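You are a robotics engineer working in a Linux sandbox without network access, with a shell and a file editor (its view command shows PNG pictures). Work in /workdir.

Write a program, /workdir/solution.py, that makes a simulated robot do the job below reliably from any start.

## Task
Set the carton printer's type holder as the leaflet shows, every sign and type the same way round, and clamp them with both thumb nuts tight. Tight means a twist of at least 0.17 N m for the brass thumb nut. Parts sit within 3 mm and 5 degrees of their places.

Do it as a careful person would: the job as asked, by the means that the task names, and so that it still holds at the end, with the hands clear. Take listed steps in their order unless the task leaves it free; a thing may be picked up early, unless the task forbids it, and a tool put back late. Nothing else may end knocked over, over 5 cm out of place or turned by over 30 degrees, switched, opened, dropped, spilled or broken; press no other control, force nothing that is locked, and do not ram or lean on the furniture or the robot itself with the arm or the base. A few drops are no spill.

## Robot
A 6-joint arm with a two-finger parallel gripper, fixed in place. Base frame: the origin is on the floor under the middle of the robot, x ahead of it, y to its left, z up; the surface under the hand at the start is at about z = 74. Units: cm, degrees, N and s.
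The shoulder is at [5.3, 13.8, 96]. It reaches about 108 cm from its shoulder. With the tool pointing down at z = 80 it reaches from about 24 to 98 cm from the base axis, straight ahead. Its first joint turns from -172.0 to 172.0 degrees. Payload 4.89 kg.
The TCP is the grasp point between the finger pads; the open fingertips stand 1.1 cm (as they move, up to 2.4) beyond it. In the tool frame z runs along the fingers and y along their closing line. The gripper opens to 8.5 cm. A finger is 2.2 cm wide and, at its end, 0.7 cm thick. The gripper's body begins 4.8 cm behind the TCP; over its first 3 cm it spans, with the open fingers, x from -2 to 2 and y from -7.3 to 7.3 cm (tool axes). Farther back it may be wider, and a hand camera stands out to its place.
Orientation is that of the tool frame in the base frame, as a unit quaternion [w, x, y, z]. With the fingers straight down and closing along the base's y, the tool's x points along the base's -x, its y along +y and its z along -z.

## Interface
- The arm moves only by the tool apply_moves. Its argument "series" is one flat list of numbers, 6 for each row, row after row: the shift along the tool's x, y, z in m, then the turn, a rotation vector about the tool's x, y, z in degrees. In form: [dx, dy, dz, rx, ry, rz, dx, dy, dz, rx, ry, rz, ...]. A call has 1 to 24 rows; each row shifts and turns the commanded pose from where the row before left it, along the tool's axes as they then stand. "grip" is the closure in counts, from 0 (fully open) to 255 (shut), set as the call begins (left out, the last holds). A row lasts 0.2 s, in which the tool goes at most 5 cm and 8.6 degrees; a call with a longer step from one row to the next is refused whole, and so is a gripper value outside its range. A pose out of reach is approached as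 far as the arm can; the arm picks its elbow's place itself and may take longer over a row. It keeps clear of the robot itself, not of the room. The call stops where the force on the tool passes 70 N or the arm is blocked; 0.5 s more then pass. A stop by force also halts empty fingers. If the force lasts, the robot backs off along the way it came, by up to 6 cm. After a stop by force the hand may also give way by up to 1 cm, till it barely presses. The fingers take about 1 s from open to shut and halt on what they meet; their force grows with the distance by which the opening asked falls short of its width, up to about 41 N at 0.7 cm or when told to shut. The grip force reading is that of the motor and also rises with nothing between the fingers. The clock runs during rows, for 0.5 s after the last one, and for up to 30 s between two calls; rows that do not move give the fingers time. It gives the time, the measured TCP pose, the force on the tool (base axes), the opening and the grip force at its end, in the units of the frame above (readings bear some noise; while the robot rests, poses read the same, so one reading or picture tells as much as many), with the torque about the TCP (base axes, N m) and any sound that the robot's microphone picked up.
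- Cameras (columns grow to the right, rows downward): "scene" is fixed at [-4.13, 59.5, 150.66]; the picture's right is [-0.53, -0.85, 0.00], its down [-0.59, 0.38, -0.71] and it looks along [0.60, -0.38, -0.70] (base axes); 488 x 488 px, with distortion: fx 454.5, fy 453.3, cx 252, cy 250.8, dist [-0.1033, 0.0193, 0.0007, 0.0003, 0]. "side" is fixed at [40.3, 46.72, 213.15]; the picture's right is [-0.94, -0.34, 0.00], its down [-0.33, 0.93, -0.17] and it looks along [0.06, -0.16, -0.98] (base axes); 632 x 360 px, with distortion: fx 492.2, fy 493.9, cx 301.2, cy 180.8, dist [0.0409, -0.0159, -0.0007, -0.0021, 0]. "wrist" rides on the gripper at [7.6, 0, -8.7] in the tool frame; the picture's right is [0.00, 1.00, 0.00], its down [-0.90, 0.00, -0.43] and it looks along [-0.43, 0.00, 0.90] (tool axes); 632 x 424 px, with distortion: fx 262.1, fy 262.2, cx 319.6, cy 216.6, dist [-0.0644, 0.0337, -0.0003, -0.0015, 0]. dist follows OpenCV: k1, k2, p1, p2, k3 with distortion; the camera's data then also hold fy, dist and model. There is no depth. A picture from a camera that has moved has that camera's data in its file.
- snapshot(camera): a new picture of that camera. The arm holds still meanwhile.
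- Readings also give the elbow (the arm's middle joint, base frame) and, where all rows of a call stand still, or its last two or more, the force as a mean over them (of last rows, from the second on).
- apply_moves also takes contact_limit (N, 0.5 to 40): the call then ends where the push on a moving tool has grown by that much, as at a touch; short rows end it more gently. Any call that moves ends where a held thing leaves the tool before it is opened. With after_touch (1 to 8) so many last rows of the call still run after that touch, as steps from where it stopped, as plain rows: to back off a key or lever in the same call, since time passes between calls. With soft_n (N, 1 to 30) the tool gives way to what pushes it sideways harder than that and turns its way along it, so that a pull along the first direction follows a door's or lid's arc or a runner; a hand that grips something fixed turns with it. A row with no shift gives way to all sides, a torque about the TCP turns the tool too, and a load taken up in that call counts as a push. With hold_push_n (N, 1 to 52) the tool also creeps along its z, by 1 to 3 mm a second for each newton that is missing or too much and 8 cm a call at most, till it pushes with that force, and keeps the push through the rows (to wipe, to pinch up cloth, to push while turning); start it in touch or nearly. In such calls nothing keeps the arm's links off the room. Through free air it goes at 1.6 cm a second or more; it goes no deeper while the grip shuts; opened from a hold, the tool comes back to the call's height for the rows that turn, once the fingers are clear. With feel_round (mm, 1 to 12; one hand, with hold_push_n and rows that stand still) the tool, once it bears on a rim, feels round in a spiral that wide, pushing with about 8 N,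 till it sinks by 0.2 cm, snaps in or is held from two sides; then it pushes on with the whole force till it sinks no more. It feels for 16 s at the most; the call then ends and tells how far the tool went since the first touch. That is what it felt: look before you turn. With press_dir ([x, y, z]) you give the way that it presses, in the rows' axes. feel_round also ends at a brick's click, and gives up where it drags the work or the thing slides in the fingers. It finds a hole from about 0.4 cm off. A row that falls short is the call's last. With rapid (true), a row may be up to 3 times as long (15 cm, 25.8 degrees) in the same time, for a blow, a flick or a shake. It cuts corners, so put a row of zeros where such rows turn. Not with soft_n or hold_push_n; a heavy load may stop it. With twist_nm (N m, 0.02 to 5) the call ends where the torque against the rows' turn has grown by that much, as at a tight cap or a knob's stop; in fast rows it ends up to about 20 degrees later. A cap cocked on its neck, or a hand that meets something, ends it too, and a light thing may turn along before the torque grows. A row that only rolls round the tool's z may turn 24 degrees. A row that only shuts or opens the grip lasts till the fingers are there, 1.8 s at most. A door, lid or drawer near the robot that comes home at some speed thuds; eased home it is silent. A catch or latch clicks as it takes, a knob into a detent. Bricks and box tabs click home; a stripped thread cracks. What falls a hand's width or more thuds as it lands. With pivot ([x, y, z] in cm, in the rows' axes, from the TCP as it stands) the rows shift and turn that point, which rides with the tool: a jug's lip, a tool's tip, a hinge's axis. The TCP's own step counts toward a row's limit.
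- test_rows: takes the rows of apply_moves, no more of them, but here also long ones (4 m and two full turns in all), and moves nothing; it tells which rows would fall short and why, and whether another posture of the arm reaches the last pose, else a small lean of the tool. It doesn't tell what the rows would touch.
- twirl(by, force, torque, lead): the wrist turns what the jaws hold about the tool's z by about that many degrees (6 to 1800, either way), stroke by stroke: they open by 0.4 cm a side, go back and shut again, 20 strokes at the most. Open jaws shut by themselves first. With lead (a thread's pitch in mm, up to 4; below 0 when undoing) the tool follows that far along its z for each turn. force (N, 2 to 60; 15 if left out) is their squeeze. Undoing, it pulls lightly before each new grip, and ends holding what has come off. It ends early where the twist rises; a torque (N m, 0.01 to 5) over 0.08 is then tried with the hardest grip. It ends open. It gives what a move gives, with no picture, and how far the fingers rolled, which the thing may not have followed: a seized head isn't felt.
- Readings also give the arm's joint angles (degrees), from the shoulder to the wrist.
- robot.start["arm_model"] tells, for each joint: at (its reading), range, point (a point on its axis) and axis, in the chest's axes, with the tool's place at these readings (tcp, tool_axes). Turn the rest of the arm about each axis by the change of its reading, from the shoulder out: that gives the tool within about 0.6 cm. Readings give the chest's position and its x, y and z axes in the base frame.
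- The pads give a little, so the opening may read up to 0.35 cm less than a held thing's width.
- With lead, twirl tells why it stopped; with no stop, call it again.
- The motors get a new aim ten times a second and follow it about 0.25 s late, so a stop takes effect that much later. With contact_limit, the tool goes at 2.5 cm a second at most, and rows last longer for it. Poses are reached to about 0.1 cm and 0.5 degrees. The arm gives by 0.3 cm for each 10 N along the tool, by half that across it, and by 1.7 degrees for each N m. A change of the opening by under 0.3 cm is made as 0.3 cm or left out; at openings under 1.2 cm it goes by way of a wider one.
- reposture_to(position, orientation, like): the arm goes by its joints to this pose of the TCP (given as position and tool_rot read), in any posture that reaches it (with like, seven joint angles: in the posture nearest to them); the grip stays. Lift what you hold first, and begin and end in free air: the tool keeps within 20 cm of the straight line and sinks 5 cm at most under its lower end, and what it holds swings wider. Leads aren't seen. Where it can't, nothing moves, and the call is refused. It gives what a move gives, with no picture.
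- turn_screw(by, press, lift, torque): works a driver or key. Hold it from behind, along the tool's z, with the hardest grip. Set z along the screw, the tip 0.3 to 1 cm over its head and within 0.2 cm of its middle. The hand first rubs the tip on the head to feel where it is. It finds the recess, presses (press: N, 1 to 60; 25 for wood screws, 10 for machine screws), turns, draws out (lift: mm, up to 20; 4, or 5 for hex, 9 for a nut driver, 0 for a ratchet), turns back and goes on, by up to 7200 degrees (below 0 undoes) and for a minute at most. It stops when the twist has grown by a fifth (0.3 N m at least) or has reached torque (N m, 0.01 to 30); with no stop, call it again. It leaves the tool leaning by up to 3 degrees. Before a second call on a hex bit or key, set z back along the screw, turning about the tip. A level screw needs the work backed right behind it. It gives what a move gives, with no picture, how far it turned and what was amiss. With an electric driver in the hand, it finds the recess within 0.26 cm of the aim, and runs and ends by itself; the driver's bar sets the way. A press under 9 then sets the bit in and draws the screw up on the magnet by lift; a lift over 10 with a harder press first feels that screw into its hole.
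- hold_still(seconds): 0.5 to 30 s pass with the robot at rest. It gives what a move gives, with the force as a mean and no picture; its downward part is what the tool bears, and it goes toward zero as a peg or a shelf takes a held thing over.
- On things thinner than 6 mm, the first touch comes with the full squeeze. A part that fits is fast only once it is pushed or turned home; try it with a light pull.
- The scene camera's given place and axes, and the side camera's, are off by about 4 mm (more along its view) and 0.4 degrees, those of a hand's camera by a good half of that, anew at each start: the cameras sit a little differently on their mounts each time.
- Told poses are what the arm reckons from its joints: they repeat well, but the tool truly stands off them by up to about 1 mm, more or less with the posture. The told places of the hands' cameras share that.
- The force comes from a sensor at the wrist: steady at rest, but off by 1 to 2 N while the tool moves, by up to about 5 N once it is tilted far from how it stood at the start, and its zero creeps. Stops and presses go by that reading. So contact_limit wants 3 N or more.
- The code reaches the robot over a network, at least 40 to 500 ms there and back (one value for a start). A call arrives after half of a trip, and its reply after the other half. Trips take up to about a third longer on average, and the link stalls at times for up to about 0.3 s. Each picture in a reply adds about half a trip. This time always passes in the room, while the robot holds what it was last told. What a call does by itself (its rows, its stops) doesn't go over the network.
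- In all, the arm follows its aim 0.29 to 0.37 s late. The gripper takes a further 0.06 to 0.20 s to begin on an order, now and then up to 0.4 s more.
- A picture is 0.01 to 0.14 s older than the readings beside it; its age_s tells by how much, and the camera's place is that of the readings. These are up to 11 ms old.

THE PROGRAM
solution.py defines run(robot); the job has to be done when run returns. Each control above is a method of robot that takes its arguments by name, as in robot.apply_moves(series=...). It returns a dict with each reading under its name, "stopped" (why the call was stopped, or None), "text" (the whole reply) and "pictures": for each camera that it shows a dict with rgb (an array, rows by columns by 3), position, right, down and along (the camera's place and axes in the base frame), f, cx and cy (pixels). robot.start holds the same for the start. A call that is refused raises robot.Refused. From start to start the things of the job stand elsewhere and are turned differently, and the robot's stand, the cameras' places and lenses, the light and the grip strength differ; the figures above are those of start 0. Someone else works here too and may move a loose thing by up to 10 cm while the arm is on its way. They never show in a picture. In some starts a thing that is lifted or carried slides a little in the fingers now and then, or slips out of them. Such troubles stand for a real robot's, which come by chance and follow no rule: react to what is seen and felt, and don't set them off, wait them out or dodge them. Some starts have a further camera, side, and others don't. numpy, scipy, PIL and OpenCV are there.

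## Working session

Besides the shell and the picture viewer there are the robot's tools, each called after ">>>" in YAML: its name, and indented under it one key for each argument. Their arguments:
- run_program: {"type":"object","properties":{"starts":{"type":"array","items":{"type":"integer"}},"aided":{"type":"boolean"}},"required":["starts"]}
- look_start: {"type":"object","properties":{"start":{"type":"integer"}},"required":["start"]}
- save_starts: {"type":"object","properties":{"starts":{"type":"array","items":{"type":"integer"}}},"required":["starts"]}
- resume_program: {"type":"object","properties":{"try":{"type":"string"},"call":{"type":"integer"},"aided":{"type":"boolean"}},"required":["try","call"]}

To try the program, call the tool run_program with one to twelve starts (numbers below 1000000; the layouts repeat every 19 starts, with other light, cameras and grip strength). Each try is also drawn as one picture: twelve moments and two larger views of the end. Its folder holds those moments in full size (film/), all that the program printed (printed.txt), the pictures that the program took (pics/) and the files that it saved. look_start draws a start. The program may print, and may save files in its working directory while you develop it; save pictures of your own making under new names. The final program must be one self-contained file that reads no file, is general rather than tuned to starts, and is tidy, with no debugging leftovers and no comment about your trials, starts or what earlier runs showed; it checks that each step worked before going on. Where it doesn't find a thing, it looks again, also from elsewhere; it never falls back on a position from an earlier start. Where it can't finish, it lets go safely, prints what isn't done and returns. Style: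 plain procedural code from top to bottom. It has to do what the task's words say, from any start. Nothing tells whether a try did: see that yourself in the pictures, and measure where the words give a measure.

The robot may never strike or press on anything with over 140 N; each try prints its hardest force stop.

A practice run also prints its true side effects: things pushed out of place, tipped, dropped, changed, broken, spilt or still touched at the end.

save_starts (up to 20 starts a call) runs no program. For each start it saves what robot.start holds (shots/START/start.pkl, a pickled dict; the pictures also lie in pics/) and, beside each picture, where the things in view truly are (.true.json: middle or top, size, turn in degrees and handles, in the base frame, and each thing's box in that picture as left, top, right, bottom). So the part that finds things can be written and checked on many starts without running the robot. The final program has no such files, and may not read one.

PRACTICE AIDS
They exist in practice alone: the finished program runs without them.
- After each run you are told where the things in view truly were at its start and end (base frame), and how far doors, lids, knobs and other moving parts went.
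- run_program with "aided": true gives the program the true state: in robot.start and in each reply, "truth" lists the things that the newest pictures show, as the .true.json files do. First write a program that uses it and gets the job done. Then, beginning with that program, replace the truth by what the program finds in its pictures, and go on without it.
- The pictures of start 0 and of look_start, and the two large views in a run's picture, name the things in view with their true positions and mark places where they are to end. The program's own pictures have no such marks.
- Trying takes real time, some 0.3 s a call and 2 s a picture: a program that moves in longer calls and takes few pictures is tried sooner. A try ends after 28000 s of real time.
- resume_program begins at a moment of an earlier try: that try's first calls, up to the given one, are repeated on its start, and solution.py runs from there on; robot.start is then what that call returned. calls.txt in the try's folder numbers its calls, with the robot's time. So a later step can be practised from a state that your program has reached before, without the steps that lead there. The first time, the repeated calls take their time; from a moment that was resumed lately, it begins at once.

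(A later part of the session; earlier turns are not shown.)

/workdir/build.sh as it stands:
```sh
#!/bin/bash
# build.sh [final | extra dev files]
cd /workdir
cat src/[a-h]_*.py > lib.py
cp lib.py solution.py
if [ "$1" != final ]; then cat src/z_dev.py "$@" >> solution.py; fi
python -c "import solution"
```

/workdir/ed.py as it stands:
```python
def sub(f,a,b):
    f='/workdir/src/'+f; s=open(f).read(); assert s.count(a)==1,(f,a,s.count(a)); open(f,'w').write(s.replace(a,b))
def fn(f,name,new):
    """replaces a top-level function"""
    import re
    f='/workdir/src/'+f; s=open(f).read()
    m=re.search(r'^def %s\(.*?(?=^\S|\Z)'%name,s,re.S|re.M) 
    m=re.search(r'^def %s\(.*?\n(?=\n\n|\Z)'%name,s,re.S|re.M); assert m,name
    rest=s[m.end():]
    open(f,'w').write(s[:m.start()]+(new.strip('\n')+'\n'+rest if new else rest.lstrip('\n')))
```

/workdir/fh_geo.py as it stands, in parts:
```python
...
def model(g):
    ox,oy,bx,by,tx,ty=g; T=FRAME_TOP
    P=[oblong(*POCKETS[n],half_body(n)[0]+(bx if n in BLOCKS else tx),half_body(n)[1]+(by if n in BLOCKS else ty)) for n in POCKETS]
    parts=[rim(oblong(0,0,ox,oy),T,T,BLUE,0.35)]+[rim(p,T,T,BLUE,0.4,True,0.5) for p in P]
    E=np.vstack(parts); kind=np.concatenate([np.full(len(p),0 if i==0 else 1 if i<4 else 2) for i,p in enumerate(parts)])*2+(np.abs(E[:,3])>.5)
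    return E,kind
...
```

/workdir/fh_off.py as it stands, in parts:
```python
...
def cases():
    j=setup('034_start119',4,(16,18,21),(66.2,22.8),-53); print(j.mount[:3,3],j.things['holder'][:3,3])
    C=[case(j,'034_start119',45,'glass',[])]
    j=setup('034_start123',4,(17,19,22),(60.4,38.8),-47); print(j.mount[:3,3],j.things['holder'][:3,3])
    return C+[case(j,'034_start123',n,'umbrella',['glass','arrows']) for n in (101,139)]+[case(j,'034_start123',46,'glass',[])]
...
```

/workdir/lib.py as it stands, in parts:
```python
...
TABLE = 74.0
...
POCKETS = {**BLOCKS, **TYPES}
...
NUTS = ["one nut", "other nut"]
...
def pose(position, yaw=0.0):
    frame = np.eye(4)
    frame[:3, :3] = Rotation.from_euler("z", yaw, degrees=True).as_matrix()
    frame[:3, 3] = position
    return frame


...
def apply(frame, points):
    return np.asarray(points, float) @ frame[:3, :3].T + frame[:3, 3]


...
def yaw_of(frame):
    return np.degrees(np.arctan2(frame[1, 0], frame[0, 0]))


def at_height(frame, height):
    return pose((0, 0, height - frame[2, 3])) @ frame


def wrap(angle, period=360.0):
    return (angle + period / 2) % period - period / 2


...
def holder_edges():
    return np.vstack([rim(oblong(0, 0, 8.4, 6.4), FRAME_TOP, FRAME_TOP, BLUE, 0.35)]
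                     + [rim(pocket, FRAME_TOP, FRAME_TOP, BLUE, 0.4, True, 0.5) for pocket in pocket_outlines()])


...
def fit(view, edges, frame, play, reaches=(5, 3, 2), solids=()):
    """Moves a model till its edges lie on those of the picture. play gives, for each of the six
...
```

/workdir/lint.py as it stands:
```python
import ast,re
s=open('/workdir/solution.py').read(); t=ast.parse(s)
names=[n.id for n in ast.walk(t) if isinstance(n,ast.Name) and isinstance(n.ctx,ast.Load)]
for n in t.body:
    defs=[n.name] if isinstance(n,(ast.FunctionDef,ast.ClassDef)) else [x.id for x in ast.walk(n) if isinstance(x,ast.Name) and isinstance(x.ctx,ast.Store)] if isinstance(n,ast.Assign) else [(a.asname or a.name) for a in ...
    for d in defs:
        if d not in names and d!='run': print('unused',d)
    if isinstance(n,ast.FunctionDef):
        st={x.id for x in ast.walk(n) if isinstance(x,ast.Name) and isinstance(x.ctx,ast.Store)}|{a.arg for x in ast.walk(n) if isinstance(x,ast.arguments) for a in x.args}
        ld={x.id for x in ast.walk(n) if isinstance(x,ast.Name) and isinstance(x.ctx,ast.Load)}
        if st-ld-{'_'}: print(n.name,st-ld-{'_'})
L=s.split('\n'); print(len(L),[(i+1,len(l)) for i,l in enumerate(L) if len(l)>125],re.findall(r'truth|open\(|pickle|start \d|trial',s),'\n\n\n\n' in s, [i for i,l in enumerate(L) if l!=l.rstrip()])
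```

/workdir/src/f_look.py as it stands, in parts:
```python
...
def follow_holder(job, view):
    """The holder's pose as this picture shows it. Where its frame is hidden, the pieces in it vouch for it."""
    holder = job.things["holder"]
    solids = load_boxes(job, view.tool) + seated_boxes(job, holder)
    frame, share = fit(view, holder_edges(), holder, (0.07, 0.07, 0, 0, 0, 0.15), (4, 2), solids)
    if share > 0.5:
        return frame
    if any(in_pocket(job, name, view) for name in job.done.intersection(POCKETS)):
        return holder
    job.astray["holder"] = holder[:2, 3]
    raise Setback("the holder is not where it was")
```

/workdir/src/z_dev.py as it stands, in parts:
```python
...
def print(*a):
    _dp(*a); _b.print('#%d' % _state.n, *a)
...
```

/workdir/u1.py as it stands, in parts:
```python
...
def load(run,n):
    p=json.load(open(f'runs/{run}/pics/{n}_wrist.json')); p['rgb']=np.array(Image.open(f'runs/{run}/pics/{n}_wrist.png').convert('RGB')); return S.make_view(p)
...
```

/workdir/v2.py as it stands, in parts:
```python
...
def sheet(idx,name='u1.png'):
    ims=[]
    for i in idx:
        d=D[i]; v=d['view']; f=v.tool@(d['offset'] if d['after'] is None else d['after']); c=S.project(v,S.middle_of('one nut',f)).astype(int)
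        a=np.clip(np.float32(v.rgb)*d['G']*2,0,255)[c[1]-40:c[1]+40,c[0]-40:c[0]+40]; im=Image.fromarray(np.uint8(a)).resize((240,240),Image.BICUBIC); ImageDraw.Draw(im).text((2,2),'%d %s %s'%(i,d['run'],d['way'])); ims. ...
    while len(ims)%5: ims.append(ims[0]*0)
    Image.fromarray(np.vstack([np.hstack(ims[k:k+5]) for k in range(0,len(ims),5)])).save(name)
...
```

```bash
cd /workdir && export OMP_NUM_THREADS=1 && cat > fh_z.py <<'E'
exec(open('fh_geo.py').read().split("g=np.array")[0])
import collections
g=np.array([8.42,6.43,.035,.44,.04,.45]); E,kind=model(g)
Z=collections.defaultdict(list)
for c in C:
    v=c['view']; fr,q=fit(v,E,c['holder'],(0.1,0.1,0.2,0,0,0.3),(4,4),c['solids'])
    q0=fit(v,holder_edges(),c['holder'],(0.07,0.07,0,0,0,0.15),(4,2),c['solids'])[1]
    q1=fit(v,E,c['holder'],(0.07,0.07,0,0,0,0.15),(4,2),c['solids'])[1]
    q2=fit(v,E,c['holder'],(0.07,0.07,0.07,0,0,0.15),(4,2),c['solids'])[1]
    q3=fit(v,holder_edges(),c['holder'],(0.07,0.07,0.07,0,0,0.15),(4,2),c['solids'])[1]
    Z[c['run']].append((v.frame[2,3]-TABLE,fr[2,3]-TABLE,q0,q1,q2,q3,c['zero'],(np.linalg.inv(v.tool)@v.frame)[2,3]))
np.set_printoptions(precision=2)
for r,z in Z.items():
    z=np.array(z); hi=z[:,0]>15.5
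    print(r,'zero %.2f mountz %.2f'%tuple(z[0,6:]),'hi',np.median(z[hi,:2],0),'lo',np.median(z[~hi,:2],0),'minq',z[:,2:6].min(0),'med',np.median(z[:,2:6],0))
E
python fh_z.py
```

```text
031_start50 zero 0.12 mountz -8.96 hi [17.66  0.1 ] lo [14.25  0.15] minq [0.57 0.44 0.85 0.84] med [0.69 0.66 0.89 0.9 ]
031_start51 zero 0.07 mountz -9.19 hi [17.95  0.07] lo [14.44  0.05] minq [0.79 0.82 0.86 0.87] med [0.92 0.92 0.98 0.95]
031_start52 zero 0.11 mountz -8.45 hi [17.17  0.06] lo [13.8   0.07] minq [0.72 0.67 0.88 0.85] med [0.91 0.89 0.98 0.97]
031_start53 zero 0.08 mountz -8.79 hi [17.51  0.07] lo [14.05  0.08] minq [0.77 0.73 0.87 0.84] med [0.89 0.91 0.97 0.97]
031_start54 zero 0.10 mountz -8.87 hi [17.63  0.06] lo [14.27  0.06] minq [0.84 0.86 0.9  0.87] med [0.91 0.9  0.96 0.93]
031_start55 zero 0.14 mountz -8.55 hi [17.31  0.08] lo [13.85  0.11] minq [0.62 0.56 0.93 0.89] med [0.87 0.86 0.96 0.95]
031_start56 zero 0.17 mountz -9.33 hi [18.02  0.13] lo [14.63  0.11] minq [0.67 0.62 0.81 0.79] med [0.79 0.77 0.89 0.86]
033_start112 zero 0.17 mountz -8.38 hi [17.04  0.08] lo [13.66  0.12] minq [0.58 0.59 0.77 0.77] med [0.76 0.74 0.87 0.85]
033_start57 zero 0.05 mountz -9.00 hi [17.63  0.06] lo [14.31  0.08] minq [0.77 0.75 0.81 0.85] med [0.91 0.89 0.96 0.95]
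033_start58 zero 0.09 mountz -8.76 hi [17.41  0.08] lo [14.07  0.13] minq [0.47 0.58 0.61 0.45] med [0.74 0.74 0.91 0.91]
```

```bash
cd /workdir && export OMP_NUM_THREADS=1 && cat > fh_var.py <<'E'
import pickle,glob,numpy as np,cv2,lib,fh_off
from lib import *
np.set_printoptions(suppress=True,precision=2,linewidth=200)
C=sum((pickle.load(open(f,'rb')) for f in sorted(glob.glob('/tmp/fh_03*.pkl'))),[])
for c in C: c['view'].rgb=c['view'].rgb.astype(np.float32)
X=fh_off.cases()
V={'now':((0.07,0.07,0,0,0,0.15),(4,2)),'z':((0.07,0.07,0.07,0,0,0.15),(4,2)),'r3':((0.07,0.07,0,0,0,0.15),(4,3)),'z r3':((0.07,0.07,0.07,0,0,0.15),(4,3)),'z.1 r3':((0.07,0.07,0.1,0,0,0.15),(4,3))}
for k,(play,reach) in V.items():
    print(k,'false alarms:',[round(fit(c['view'],holder_edges(),c['holder'],play,reach,c['solids'])[1],2) for c in X])
    for kind,sel in (('piece',lambda c:c['name'] in POCKETS),('bar',lambda c:c['name']=='bar'),('nut',lambda c:c['name'] in NUTS)):
        R=[]
        for c in filter(sel,C):
            fr,q=fit(c['view'],holder_edges(),c['holder'],play,reach,c['solids'])
            place=POCKETS.get(c['name'],(0,0))
            R.append((q,*(apply(fr,(*place,1.5))-apply(c['holder'],(*place,1.5))),wrap(yaw_of(fr)-yaw_of(c['holder']))))
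        R=np.array(R); print('  ',kind,len(R),'q',np.percentile(R[:,0],[0,2,10,50]),'xy',np.percentile(np.hypot(R[:,1],R[:,2]),[50,90,100]),'z',np.percentile(R[:,3],[0,50,100]),'yaw',np.percentile(abs(R[:,4]),[50,100]))
E
timeout 570 python fh_var.py
```

```text
[ 7.5   0.07 -8.98] [66.1  22.78 74.  ]
[ 7.87  0.15 -8.98] [60.43 38.69 74.  ]
now false alarms: [np.float64(0.53), np.float64(0.44), np.float64(0.63), np.float64(0.66)]
   piece 182 q [0.47 0.58 0.69 0.87] xy [0.06 0.1  0.15] z [0. 0. 0.] yaw [0.06 0.38]
   bar 21 q [0.9  0.91 0.93 0.97] xy [0.03 0.06 0.07] z [0. 0. 0.] yaw [0.04 0.17]
   nut 53 q [0.   0.   0.06 0.75] xy [0.05 0.09 0.21] z [0. 0. 0.] yaw [0.12 0.84]
z false alarms: [np.float64(0.81), np.float64(0.23), np.float64(0.53), np.float64(0.88)]
   piece 182 q [0.45 0.71 0.82 0.92] xy [0.04 0.07 0.13] z [-0.09  0.08  0.19] yaw [0.05 0.41]
   bar 21 q [0.93 0.94 0.94 0.98] xy [0.03 0.07 0.07] z [-0.01  0.03  0.1 ] yaw [0.04 0.17]
   nut 53 q [0.   0.   0.   0.73] xy [0.04 0.07 0.12] z [-0.12  0.    0.18] yaw [0.1  0.61]
r3 false alarms: [np.float64(0.57), np.float64(0.71), np.float64(0.71), np.float64(0.65)]
   piece 182 q [0.55 0.62 0.67 0.85] xy [0.06 0.1  0.15] z [0. 0. 0.] yaw [0.06 0.45]
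   bar 21 q [0.9  0.9  0.92 0.97] xy [0.03 0.06 0.07] z [0. 0. 0.] yaw [0.04 0.17]
   nut 53 q [0.   0.01 0.58 0.75] xy [0.05 0.09 0.19] z [0. 0. 0.] yaw [0.15 0.84]
z r3 false alarms: [np.float64(0.78), np.float64(0.82), np.float64(0.81), np.float64(0.87)]
   piece 182 q [0.63 0.73 0.8  0.91] xy [0.04 0.07 0.13] z [-0.08  0.07  0.18] yaw [0.05 0.45]
   bar 21 q [0.9  0.91 0.92 0.98] xy [0.03 0.07 0.07] z [-0.01  0.03  0.1 ] yaw [0.04 0.17]
   nut 53 q [0.   0.01 0.52 0.78] xy [0.05 0.08 0.11] z [-0.23  0.    0.17] yaw [0.12 0.88]
z.1 r3 false alarms: [np.float64(0.78), np.float64(0.82), np.float64(0.81), np.float64(0.87)]
   piece 182 q [0.63 0.73 0.8  0.91] xy [0.04 0.07 0.13] z [-0.09  0.07  0.18] yaw [0.05 0.45]
   bar 21 q [0.9  0.91 0.92 0.98] xy [0.03 0.07 0.07] z [-0.01  0.03  0.11] yaw [0.04 0.17]
   nut 53 q [0.   0.01 0.51 0.77] xy [0.05 0.08 0.12] z [-0.23  0.    0.18] yaw [0.11 0.9 ]
```

```bash
cd /workdir && export OMP_NUM_THREADS=1 && cat > fh_moved.py <<'E'
import pickle,glob,numpy as np,cv2,lib
from lib import *
np.set_printoptions(suppress=True,precision=2,linewidth=200)
C=sum((pickle.load(open(f,'rb')) for f in sorted(glob.glob('/tmp/fh_03*.pkl'))),[])
for c in C: c['view'].rgb=c['view'].rgb.astype(np.float32)
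V={'now':((0.07,0.07,0,0,0,0.15),(4,2)),'z r3':((0.07,0.07,0.07,0,0,0.15),(4,3))}
for k,(play,reach) in V.items():
    for lo,hi in ((0.1,0.3),(0.3,1),(1,10)):
        rng=np.random.default_rng(1); R=[]
        for c in C:
          for _ in range(2):
            a=rng.uniform(0,6.3); d=rng.uniform(lo,hi); h=c['holder']@pose((d*np.cos(a),d*np.sin(a),0),rng.normal(0,min(d,3)*1.5))
            fr,q=fit(c['view'],holder_edges(),h,play,reach,c['solids']); place=POCKETS.get(c['name'],(0,0))
            R.append((q,np.hypot(*(apply(fr,(*place,1.5))-apply(c['holder'],(*place,1.5)))[:2])))
        R=np.array(R); ok=R[:,0]>.5
        print(k,(lo,hi),'n',len(R),'accepted',ok.sum(),'accepted but off >0.3:',(ok&(R[:,1]>.3)).sum())
E
timeout 570 python fh_moved.py
```

```text
now (0.1, 0.3) n 512 accepted 448 accepted but off >0.3: 0
now (0.3, 1) n 512 accepted 154 accepted but off >0.3: 79
now (1, 10) n 512 accepted 8 accepted but off >0.3: 8
z r3 (0.1, 0.3) n 512 accepted 471 accepted but off >0.3: 1
z r3 (0.3, 1) n 512 accepted 185 accepted but off >0.3: 98
z r3 (1, 10) n 512 accepted 11 accepted but off >0.3: 11
```

```bash
cd /workdir && export OMP_NUM_THREADS=1 && python - <<'E'
from ed import *
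sub('f_look.py','''(0.07, 0.07, 0, 0, 0, 0.15), (4, 2), solids)
    if share > 0.5:
        return frame
''','''(0.07, 0.07, 0.07, 0, 0, 0.15), (4, 3), solids)
    if share > 0.5:
        return at_height(frame, TABLE)
''')
import cv2,glob,numpy as np
ims=[]
for s,ns in ((119,(71,75,86,88,91,93,97,102)),(123,(199,207,211,214,218,224,232,236,239,243,249,257,266,269,271,273))):
    for n in ns:
        im=cv2.imread(f'runs/034_start{s}/pics/{n:03d}_wrist.png')
        if im is None: im=np.zeros((424,632,3),np.uint8)
        im=cv2.resize(im,None,fx=.5,fy=.5,interpolation=cv2.INTER_AREA); cv2.putText(im,f'{s}/{n}',(5,20),0,0.7,(0,255,255),2); ims.append(im)
cv2.imwrite('/tmp/s123.png',np.vstack([np.hstack(ims[i:i+4]) for i in range(0,len(ims),4)]))
E
./build.sh final && python lint.py
```

```text
1615 [] [] False []
```

View /tmp/s123.png

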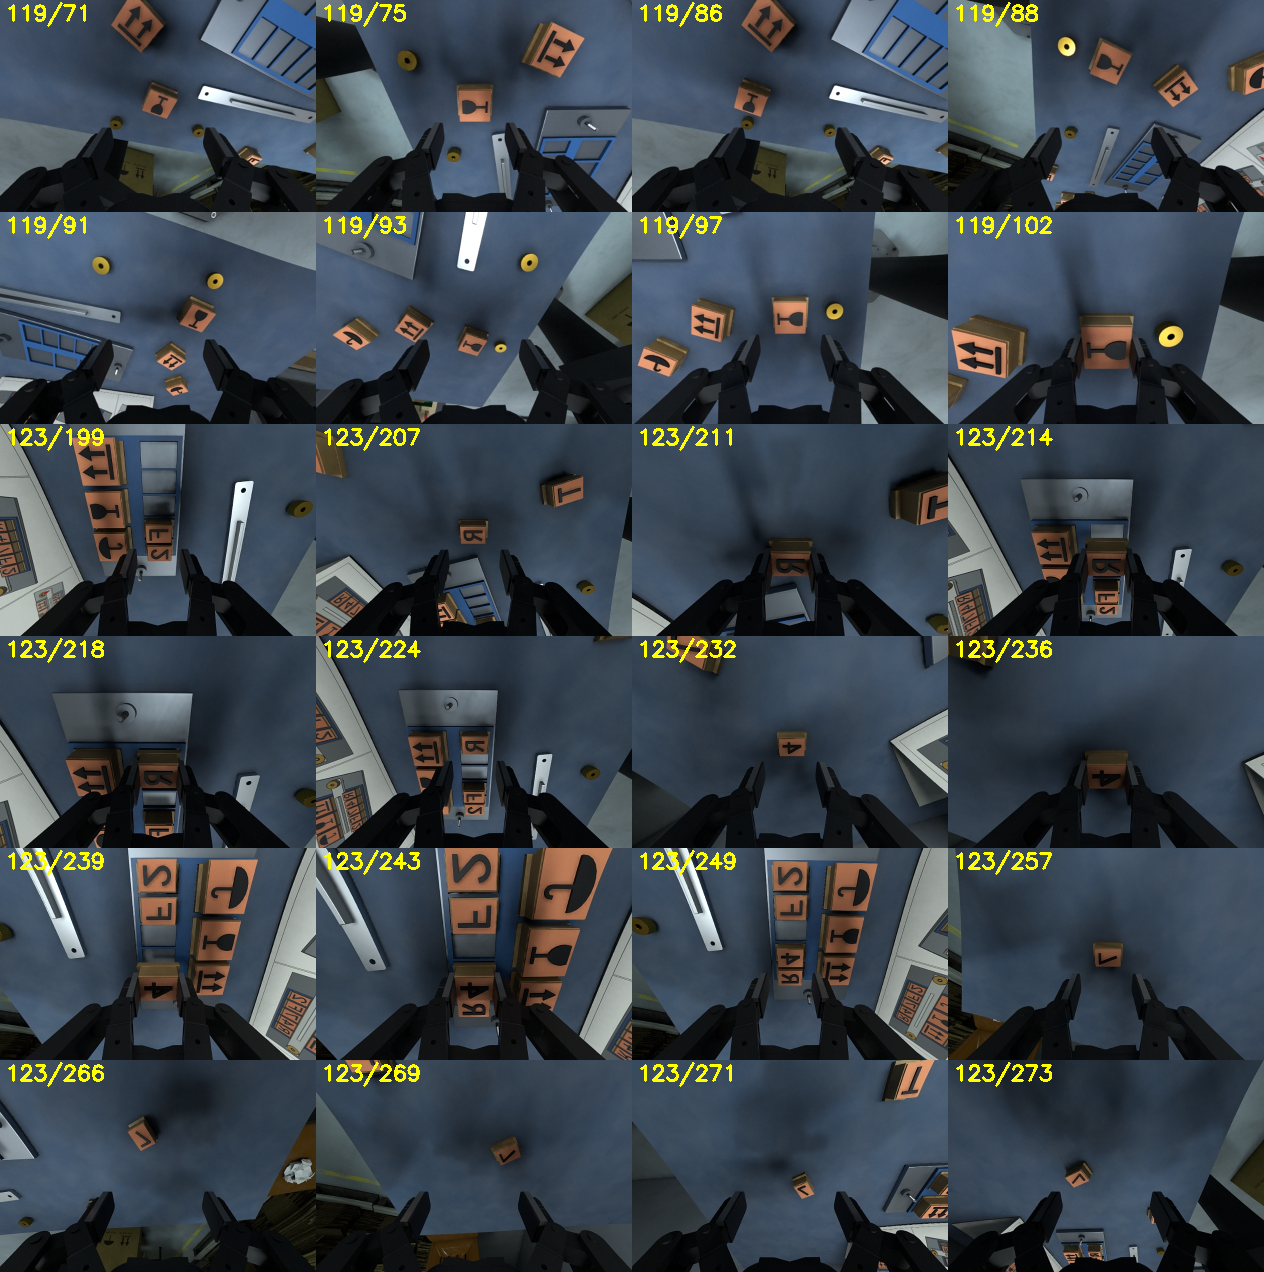

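>>> run_program:
  starts: [124,125,126,127,128,129,130]

```text
start 124: the program ran to its end; ended at 1211 s after 385 calls; force stops 0; side effects: none; picture: runs/035_start124/film.png
truly, at the start (base frame, cm): type holder middle [53.5, 30.6, 76.0], turned -43.0 degrees; arrows block middle [45.0, 49.0, 75.5], turned 48.0 degrees; glass block middle [26.6, 44.7, 75.5], turned -172.0 degrees; umbrella block middle [28.9, 21.0, 75.5], turned -54.0 degrees; letter ar type middle [71.8, 5.7, 75.5], turned 149.0 degrees; figure four type middle [82.3, -3.6, 75.5], turned -159.0 degrees; figure seven type middle [62.8, 4.8, 75.5], turned 26.0 degrees; letter ef type middle [31.2, 35.9, 75.5], turned 112.0 degrees; figure two type middle [87.6, 16.8, 75.5], turned -121.0 degrees; clamp bar middle [46.7, 14.4, 74.9], turned 112.0 degrees; brass thumb nut middle [38.9, 6.2, 74.7], turned -83.0 degrees; brass thumb nut middle [65.1, 10.5, 74.7], turned -113.0 degrees; leaflet middle [71.9, 44.4, 87.3], turned -41.0 degrees; letter tee type middle [55.9, -0.7, 75.5], turned -45.0 degrees
truly, at the end (base frame, cm): type holder middle [53.5, 30.6, 76.0], turned -42.0 degrees; arrows block middle [59.6, 29.3, 76.6], turned -42.0 degrees; glass block middle [55.6, 32.9, 76.6], turned -42.0 degrees; umbrella block middle [51.7, 36.5, 76.6], turned -42.0 degrees; letter ar type middle [55.8, 23.6, 76.6], turned -42.0 degrees; figure four type middle [53.4, 25.7, 76.6], turned -42.0 degrees; figure seven type middle [51.0, 27.9, 76.6], turned -43.0 degrees; letter ef type middle [48.7, 30.1, 76.6], turned -42.0 degrees; figure two type middle [46.3, 32.2, 76.6], turned -42.0 degrees; clamp bar middle [53.3, 30.2, 76.9], turned 137.0 degrees; brass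 thumb nut middle [61.8, 22.5, 77.4], turned -117.0 degrees; brass thumb nut middle [44.7, 38.1, 77.4], turned 130.0 degrees; leaflet middle [71.9, 44.4, 87.3], turned -41.0 degrees; letter tee type middle [55.9, -0.7, 75.5], turned -45.0 degrees
arrows slipped out of the fingers
one nut slipped out of the fingers
one nut withstands 0.33 N m
other nut withstands 0.32 N m
The holder is set and clamped.

start 125: the program ran to its end; ended at 947 s after 293 calls; force stops 0; side effects: none; picture: runs/035_start125/film.png
truly, at the start (base frame, cm): type holder middle [65.2, 38.3, 76.0], turned -42.0 degrees; arrows block middle [45.9, 68.9, 75.5], turned -79.0 degrees; glass block middle [52.9, 61.2, 75.5], turned 93.0 degrees; umbrella block middle [33.4, 60.6, 75.5], turned -122.0 degrees; letter ar type middle [90.1, 18.7, 75.5], turned -79.0 degrees; figure four type middle [80.1, 19.7, 75.5], turned 1.0 degrees; figure seven type middle [84.3, 9.4, 75.5], turned 2.0 degrees; letter ef type middle [33.5, 47.6, 75.5], turned -107.0 degrees; figure two type middle [56.6, 30.9, 75.5], turned 37.0 degrees; clamp bar middle [47.9, 25.9, 74.9], turned 160.0 degrees; brass thumb nut middle [38.3, 54.8, 74.7], turned 26.0 degrees; brass thumb nut middle [48.1, 51.5, 74.7], turned 85.0 degrees
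truly, at the end (base frame, cm): type holder middle [65.1, 38.3, 76.0], turned -42.0 degrees; arrows block middle [71.3, 37.1, 76.6], turned -42.0 degrees; glass block middle [67.3, 40.6, 76.6], turned -42.0 degrees; umbrella block middle [63.3, 44.3, 76.6], turned -42.0 degrees; letter ar type middle [67.5, 31.4, 76.6], turned -42.0 degrees; figure four type middle [65.1, 33.5, 76.6], turned -42.0 degrees; figure seven type middle [62.7, 35.6, 76.6], turned -42.0 degrees; letter ef type middle [60.3, 37.7, 76.6], turned -42.0 degrees; figure two type middle [58.0, 39.9, 76.6], turned -41.0 degrees; clamp bar middle [64.9, 37.9, 76.9], turned 138.0 degrees; brass thumb nut middle [73.5, 30.2, 77.4], turned -8.0 degrees; brass thumb nut middle [56.2, 45.7, 77.4], turned -129.0 degrees; leaflet middle [85.8, 52.3, 87.3], turned -54.0 degrees; letter tee type middle [66.5, 9.9, 75.5], turned -45.0 degrees
one nut withstands 0.34 N m
other nut withstands 0.36 N m
The holder is set and clamped.

start 126: the program ran to its end; ended at 1081 s after 362 calls; force stops 0; side effects: none; picture: runs/035_start126/film.png
truly, at the start (base frame, cm): type holder middle [60.2, 38.0, 76.0], turned -48.0 degrees; arrows block middle [51.7, 68.5, 75.5], turned -150.0 degrees; glass block middle [36.9, 33.0, 75.5], turned -160.0 degrees; umbrella block middle [49.8, 58.5, 75.5], turned -47.0 degrees; letter ar type middle [95.2, 14.9, 75.5], turned -118.0 degrees; figure four type middle [71.9, 4.5, 75.5], turned 99.0 degrees; figure seven type middle [74.5, 21.6, 75.5], turned 94.0 degrees; letter ef type middle [38.1, 23.8, 75.5], turned 132.0 degrees; figure two type middle [81.3, 13.0, 75.5], turned 168.0 degrees; clamp bar middle [56.1, 23.3, 74.9],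 turned -38.0 degrees; brass thumb nut middle [53.9, 15.2, 74.7], turned 27.0 degrees; brass thumb nut middle [43.9, 46.9, 74.7], turned 100.0 degrees; letter tee type middle [62.9, 6.4, 75.5], turned -45.0 degrees
truly, at the end (base frame, cm): type holder middle [60.2, 38.0, 76.0], turned -48.0 degrees; arrows block middle [66.2, 36.2, 76.6], turned -48.0 degrees; glass block middle [62.6, 40.2, 76.6], turned -48.0 degrees; umbrella block middle [59.0, 44.2, 76.6], turned -47.0 degrees; letter ar type middle [61.9, 30.9, 76.6], turned -48.0 degrees; figure four type middle [59.7, 33.3, 76.6], turned -48.0 degrees; figure seven type middle [57.6, 35.5, 76.6], turned -48.0 degrees; letter ef type middle [55.4, 37.9, 76.6], turned -48.0 degrees; figure two type middle [53.3, 40.3, 76.6], turned -48.0 degrees; clamp bar middle [60.0, 37.8, 76.9], turned -48.0 degrees; brass thumb nut middle [67.7, 29.2, 77.4], turned -8.0 degrees; brass thumb nut middle [52.1, 46.3, 77.4], turned -118.0 degrees; leaflet middle [82.2, 50.1, 87.3], turned -48.0 degrees; letter tee type middle [62.9, 6.4, 75.5], turned -45.0 degrees
the fingers did not close on 2 as they should
other nut withstands 0.22 N m
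one nut withstands 0.25 N m
The holder is set and clamped.

start 127: the program ran to its end; ended at 957 s after 314 calls; force stops 0; side effects: none; picture: runs/035_start127/film.png
truly, at the start (base frame, cm): type holder middle [74.4, 38.8, 76.0], turned -42.0 degrees; arrows block middle [55.9, 49.5, 75.5], turned 101.0 degrees; glass block middle [43.1, 48.9, 75.5], turned -155.0 degrees; umbrella block middle [60.0, 58.6, 75.5], turned -110.0 degrees; letter ar type middle [66.1, 20.9, 75.5], turned 114.0 degrees; figure four type middle [87.7, -2.1, 75.5], turned -171.0 degrees; figure seven type middle [89.2, 28.3, 75.5], turned -148.0 degrees; letter ef type middle [43.2, 34.7, 75.5], turned 58.0 degrees; figure two type middle [85.6, 18.2, 75.5], turned -128.0 degrees; clamp bar middle [67.6, 29.9, 74.9], turned -46.0 degrees; brass thumb nut middle [67.1, 10.9, 74.7], turned 100.0 degrees; brass thumb nut middle [55.6, 22.5, 74.7], turned 41.0 degrees
truly, at the end (base frame, cm): type holder middle [74.3, 38.8, 76.0], turned -42.0 degrees; arrows block middle [80.4, 37.5, 76.6], turned -42.0 degrees; glass block middle [76.5, 41.1, 76.6], turned -42.0 degrees; umbrella block middle [72.4, 44.8, 76.6], turned -42.0 degrees; letter ar type middle [76.7, 31.8, 76.6], turned -42.0 degrees; figure four type middle [74.3, 34.0, 76.6], turned -42.0 degrees; figure seven type middle [71.9, 36.1, 76.6], turned -42.0 degrees; letter ef type middle [69.5, 38.3, 76.6], turned -42.0 degrees; figure two type middle [67.2, 40.4, 76.6], turned -42.0 degrees; clamp bar middle [74.0, 38.5, 76.9], turned -42.0 degrees; brass thumb nut middle [82.6, 30.7, 77.4], turned 64.0 degrees; brass thumb nut middle [65.4, 46.3, 77.4], turned 3.0 degrees;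 leaflet middle [88.5, 54.6, 87.3], turned -44.0 degrees; letter tee type middle [73.5, 9.9, 75.5], turned -45.0 degrees
bar is not where it was
one nut withstands 0.32 N m
other nut withstands 0.34 N m
The holder is set and clamped.

start 128: the program ran to its end; ended at 1018 s after 368 calls; force stops 0; side effects: none; picture: runs/035_start128/film.png
truly, at the start (base frame, cm): type holder middle [63.5, 31.7, 76.0], turned -51.0 degrees; arrows block middle [28.8, 34.9, 75.5], turned 26.0 degrees; glass block middle [39.7, 48.4, 75.5], turned -4.0 degrees; umbrella block middle [44.6, 60.3, 75.5], turned 132.0 degrees; letter ar type middle [92.4, 17.6, 75.5], turned -99.0 degrees; figure four type middle [82.6, 22.4, 75.5], turned -59.0 degrees; figure seven type middle [43.3, 19.9, 75.5], turned 165.0 degrees; letter ef type middle [34.6, 28.9, 75.5], turned -42.0 degrees; figure two type middle [55.2, 6.4, 75.5], turned -36.0 degrees; clamp bar middle [52.6, 24.2, 74.9], turned -37.0 degrees; brass thumb nut middle [53.6, 49.7, 74.7], turned 131.0 degrees; brass thumb nut middle [41.3, 39.6, 74.7], turned 105.0 degrees
truly, at the end (base frame, cm): type holder middle [63.5, 31.7, 76.0], turned -51.0 degrees; arrows block middle [69.4, 29.6, 76.6], turned -50.0 degrees; glass block middle [66.0, 33.8, 76.6], turned -51.0 degrees; umbrella block middle [62.6, 37.9, 76.6], turned -50.0 degrees; letter ar type middle [64.7, 24.5, 76.6], turned -51.0 degrees; figure four type middle [62.8, 27.0, 76.6], turned -51.0 degrees; figure seven type middle [60.7, 29.4, 76.6], turned -51.0 degrees; letter ef type middle [58.6, 31.9, 76.6], turned -51.0 degrees; figure two type middle [56.7, 34.4, 76.6], turned -51.0 degrees; clamp bar middle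 [63.2, 31.5, 76.9], turned -51.0 degrees; brass thumb nut middle [55.8, 40.4, 77.4], turned -75.0 degrees; brass thumb nut middle [70.5, 22.5, 77.4], turned 86.0 degrees; leaflet middle [77.2, 54.5, 87.3], turned -34.0 degrees; letter tee type middle [62.9, 6.4, 75.5], turned -45.0 degrees
arrows slipped out of the fingers
umbrella slipped out of the fingers
the fingers did not close on 2 as they should
one nut withstands 0.32 N m
other nut withstands 0.33 N m
The holder is set and clamped.

start 129: the program ran to its end; ended at 987 s after 380 calls; force stops 0; side effects: none; picture: runs/035_start129/film.png
truly, at the start (base frame, cm): type holder middle [67.8, 36.4, 76.0], turned -44.0 degrees; arrows block middle [39.6, 42.0, 75.5], turned -66.0 degrees; glass block middle [56.7, 55.6, 75.5], turned -131.0 degrees; umbrella block middle [51.8, 75.3, 75.5], turned -10.0 degrees; letter ar type middle [92.3, 30.3, 75.5], turned -32.0 degrees; figure four type middle [59.9, 15.2, 75.5], turned 158.0 degrees; figure seven type middle [65.6, 19.7, 75.5], turned -1.0 degrees; letter ef type middle [42.7, 52.8, 75.5], turned 135.0 degrees; figure two type middle [85.6, 2.5, 75.5], turned -122.0 degrees; clamp bar middle [48.3, 27.2, 74.9], turned 107.0 degrees; brass thumb nut middle [45.4, 45.6, 74.7], turned -55.0 degrees; brass thumb nut middle [33.9, 34.7, 74.7], turned -13.0 degrees; letter tee type middle [66.5, 9.9, 75.5], turned -45.0 degrees
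truly, at the end (base frame, cm): type holder middle [67.9, 36.4, 76.0], turned -43.0 degrees; arrows block middle [73.9, 35.0, 76.6], turned -43.0 degrees; glass block middle [70.1, 38.7, 76.6], turned -43.0 degrees; umbrella block middle [66.2, 42.5, 76.6], turned -43.0 degrees; letter ar type middle [70.1, 29.4, 76.6], turned -43.0 degrees; figure four type middle [67.7, 31.6, 76.6], turned -43.0 degrees; figure seven type middle [65.3, 33.8, 76.6], turned -44.0 degrees; letter ef type middle [63.0, 36.0, 76.6], turned -43.0 degrees; figure two type middle [60.8, 38.2, 76.6], turned -43.0 degrees; clamp bar middle [67.6, 36.1, 76.9], turned 137.0 degrees; brass thumb nut middle [59.2, 44.1, 77.4], turned -89.0 degrees; brass thumb nut middle [76.0, 28.2, 77.4], turned -48.0 degrees; leaflet middle [81.5, 57.9, 87.3], turned -55.0 degrees; letter tee type middle [66.5, 9.9, 75.5], turned -45.0 degrees
the arm was stopped on its way: the pose is out of reach
F slipped out of the fingers
R lay awkwardly and is taken afresh from a free place
one nut withstands 0.29 N m
other nut withstands 0.31 N m
The holder is set and clamped.

start 130: the program ran to its end; ended at 1028 s after 378 calls; force stops 0; side effects: none; picture: runs/035_start130/film.png
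truly, at the start (base frame, cm): type holder middle [53.0, 24.1, 76.0], turned -49.0 degrees; arrows block middle [24.3, 25.1, 75.5], turned -39.0 degrees; glass block middle [32.5, 30.4, 75.5], turned -12.0 degrees; umbrella block middle [37.9, 54.6, 75.5], turned -162.0 degrees; letter ar type middle [66.0, 5.7, 75.5], turned -120.0 degrees; figure four type middle [72.8, 9.8, 75.5], turned -120.0 degrees; figure seven type middle [77.3, 0.7, 75.5], turned -16.0 degrees; letter ef type middle [31.6, 18.5, 75.5], turned 37.0 degrees; figure two type middle [42.0, 5.3, 75.5], turned 167.0 degrees; clamp bar middle [49.0, 9.1, 74.9], turned -39.0 degrees; brass thumb nut middle [35.7, 37.3, 74.7], turned -134.0 degrees; brass thumb nut middle [67.6, 29.7, 74.7], turned -156.0 degrees; letter tee type middle [59.4, -4.2, 75.5], turned -45.0 degrees
truly, at the end (base frame, cm): type holder middle [53.0, 24.2, 76.0], turned -49.0 degrees; arrows block middle [59.0, 22.2, 76.6], turned -48.0 degrees; glass block middle [55.5, 26.3, 76.6], turned -49.0 degrees; umbrella block middle [51.8, 30.3, 76.6], turned -48.0 degrees; letter ar type middle [54.6, 17.0, 76.6], turned -49.0 degrees; figure four type middle [52.4, 19.4, 76.6], turned -49.0 degrees; figure seven type middle [50.3, 21.7, 76.6], turned -48.0 degrees; letter ef type middle [48.2, 24.1, 76.6], turned -49.0 degrees; figure two type middle [46.1, 26.6, 76.6], turned -48.0 degrees; clamp bar middle [52.7, 23.9, 76.9], turned -49.0 degrees; brass thumb nut middle [60.4, 15.2, 77.4], turned -172.0 degrees; brass thumb nut middle [45.1, 32.6, 77.4], turned -19.0 degrees; leaflet middle [77.6, 40.9, 87.3], turned -41.0 degrees; letter tee type middle [59.4, -4.2, 75.5], turned -45.0 degrees
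arrows slipped out of the fingers
4 slipped out of the fingers
one nut withstands 0.23 N m
other nut withstands 0.28 N m
The holder is set and clamped.
```

```bash
cd /workdir && export OMP_NUM_THREADS=1 && cat > sheet.py <<'E'
import cv2,glob,sys,json,numpy as np
run,lo,hi=sys.argv[1],int(sys.argv[2]),int(sys.argv[3])
f=[x for x in sorted(glob.glob(f'runs/{run}/pics/*wrist.png')) if lo<=int(x[-13:-10])<=hi]
ims=[]
for x in f:
    im=cv2.resize(cv2.imread(x),None,fx=.4,fy=.4,interpolation=cv2.INTER_AREA); p=json.load(open(x[:-3]+'json'))['position']
    cv2.putText(im,x[-13:-10]+' %.0f %.0f %.0f'%tuple(p),(5,16),0,0.5,(0,255,255),1); ims.append(im)
while len(ims)%5: ims.append(ims[0]*0)
cv2.imwrite('/tmp/sheet.png',np.vstack([np.hstack(ims[i:i+5]) for i in range(0,len(ims),5)]))
E
python sheet.py 035_start129 0 150; head -150 runs/035_start129/calls.txt | awk '{printf "%s:%s%s ", $1, $2, substr($4,1,1)}'
```

```text
1:0.1s 2:2.1a 3:4.7a 4:4.8s 5:8.4a 6:11.9a 7:17.5a 8:22.7a 9:24.2a 10:26.4a 11:28.3a 12:28.4s 13:32.2a 14:32.3s 15:36.0a 16:36.1s 17:40.4a 18:40.5s 19:46.4a 20:46.5s 21:53.2a 22:53.3s 23:58.8a 24:58.9s 25:62.9a 26:64.9a 27:65.0s 28:67.3a 29:70.1a 30:72.0a 31:72.1s 32:73.9a 33:77.0a 34:77.2s 35:78.6a 36:80.9a 37:81.0s 38:84.8a 39:86.3a 40:87.6a 41:88.8a 42:88.9s 43:90.8a 44:92.0a 45:96.1a 46:97.2a 47:99.0a 48:101.6a 49:101.7s 50:104.1a 51:106.8a 52:108.7a 53:108.8s 54:110.6a 55:115.2a 56:115.2s 57:116.6a 58:119.0a 59:119.1s 60:122.9a 61:124.0a 62:125.3a 63:126.5a 64:126.6s 65:128.5a 66:129.6a 67:133.7a 68:134.8a 69:136.6a 70:141.4a 71:142.6a 72:142.7s 73:144.9a 74:147.7a 75:149.6a 76:149.7s 77:151.4a 78:156.0a 79:156.1s 80:157.7a 81:160.0a 82:160.1s 83:164.6a 84:165.7a 85:167.0a 86:168.2a 87:168.3s 88:170.2a 89:171.3a 90:175.3a 91:176.5a 92:178.4a 93:180.8a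 94:180.9s 95:183.4a 96:186.1a 97:187.4a 98:187.5s 99:189.3a 100:190.9a 101:192.0a 102:194.1a 103:197.5a 104:197.6s 105:201.1a 106:201.2s 107:204.6a 108:204.7s 109:208.2a 110:208.3s 111:214.2a 112:216.2a 113:216.3s 114:218.8a 115:221.6a 116:222.9a 117:223.0s 118:224.7a 119:230.3a 120:231.2a 121:231.3s 122:232.8a 123:235.2a 124:235.3s 125:238.7a 126:240.0a 127:241.4a 128:242.5a 129:242.6s 130:244.3a 131:245.5a 132:249.5a 133:250.7a 134:252.7a 135:254.8a 136:254.9s 137:257.6a 138:260.3a 139:262.5a 140:262.6s 141:264.4a 142:266.7a 143:266.8s 144:268.3a 145:270.6a 146:270.7s 147:272.1a 148:273.3a 149:273.4s 150:275.3a 
```

View /tmp/sheet.png

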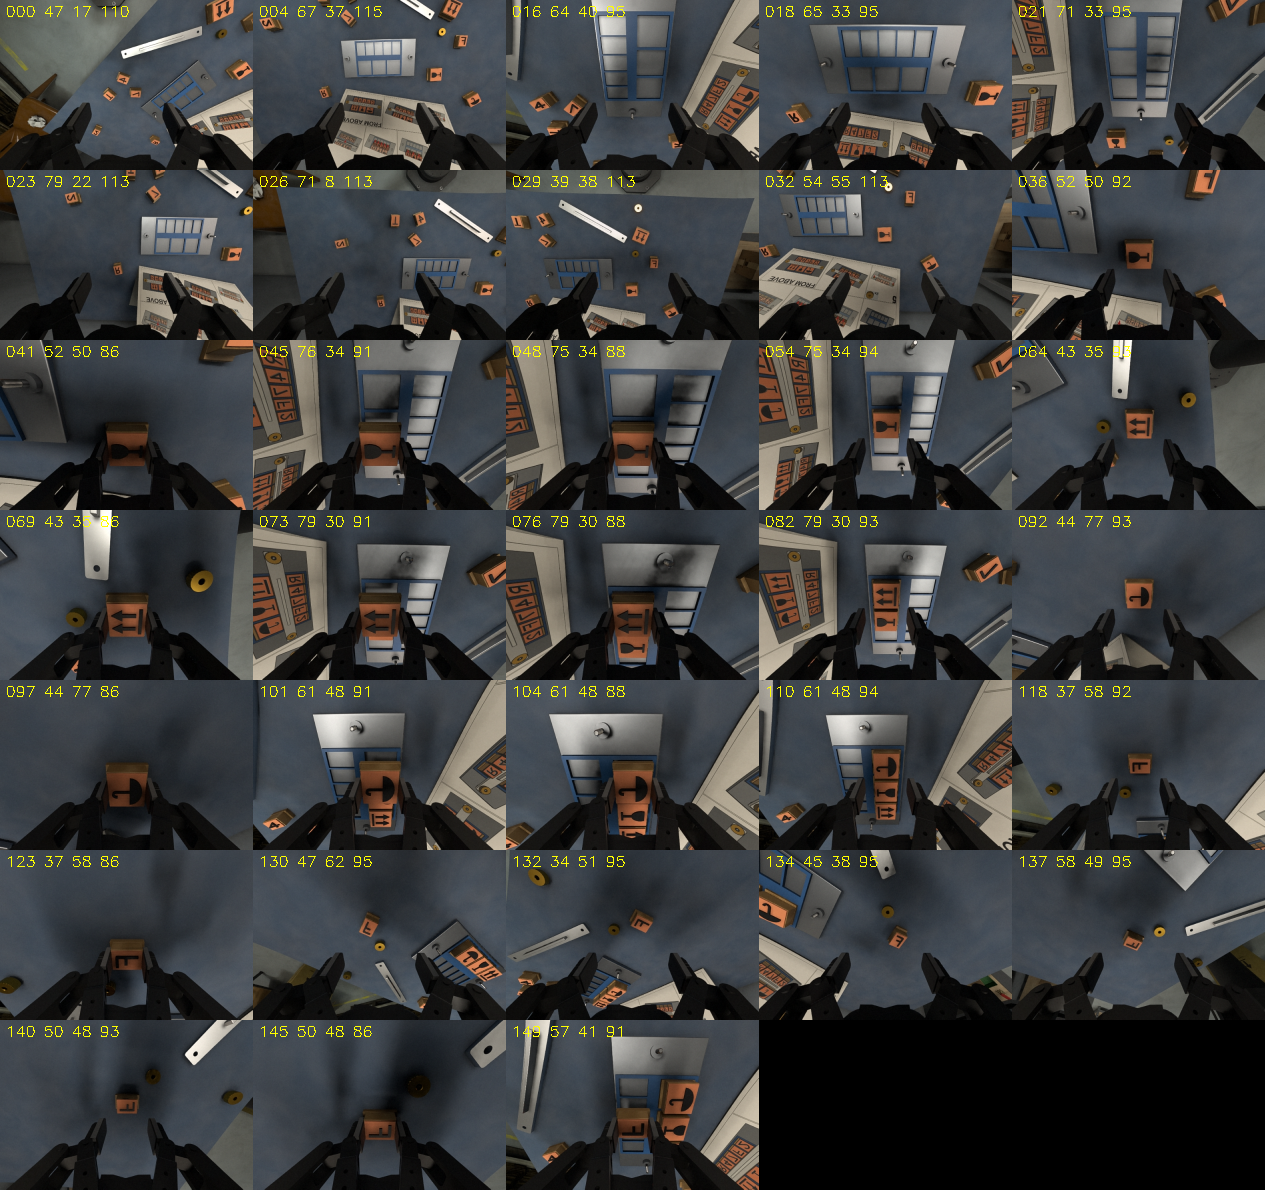

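```bash
cd /workdir && python sheet.py 035_start127 215 320
```

```text
(no output)
```

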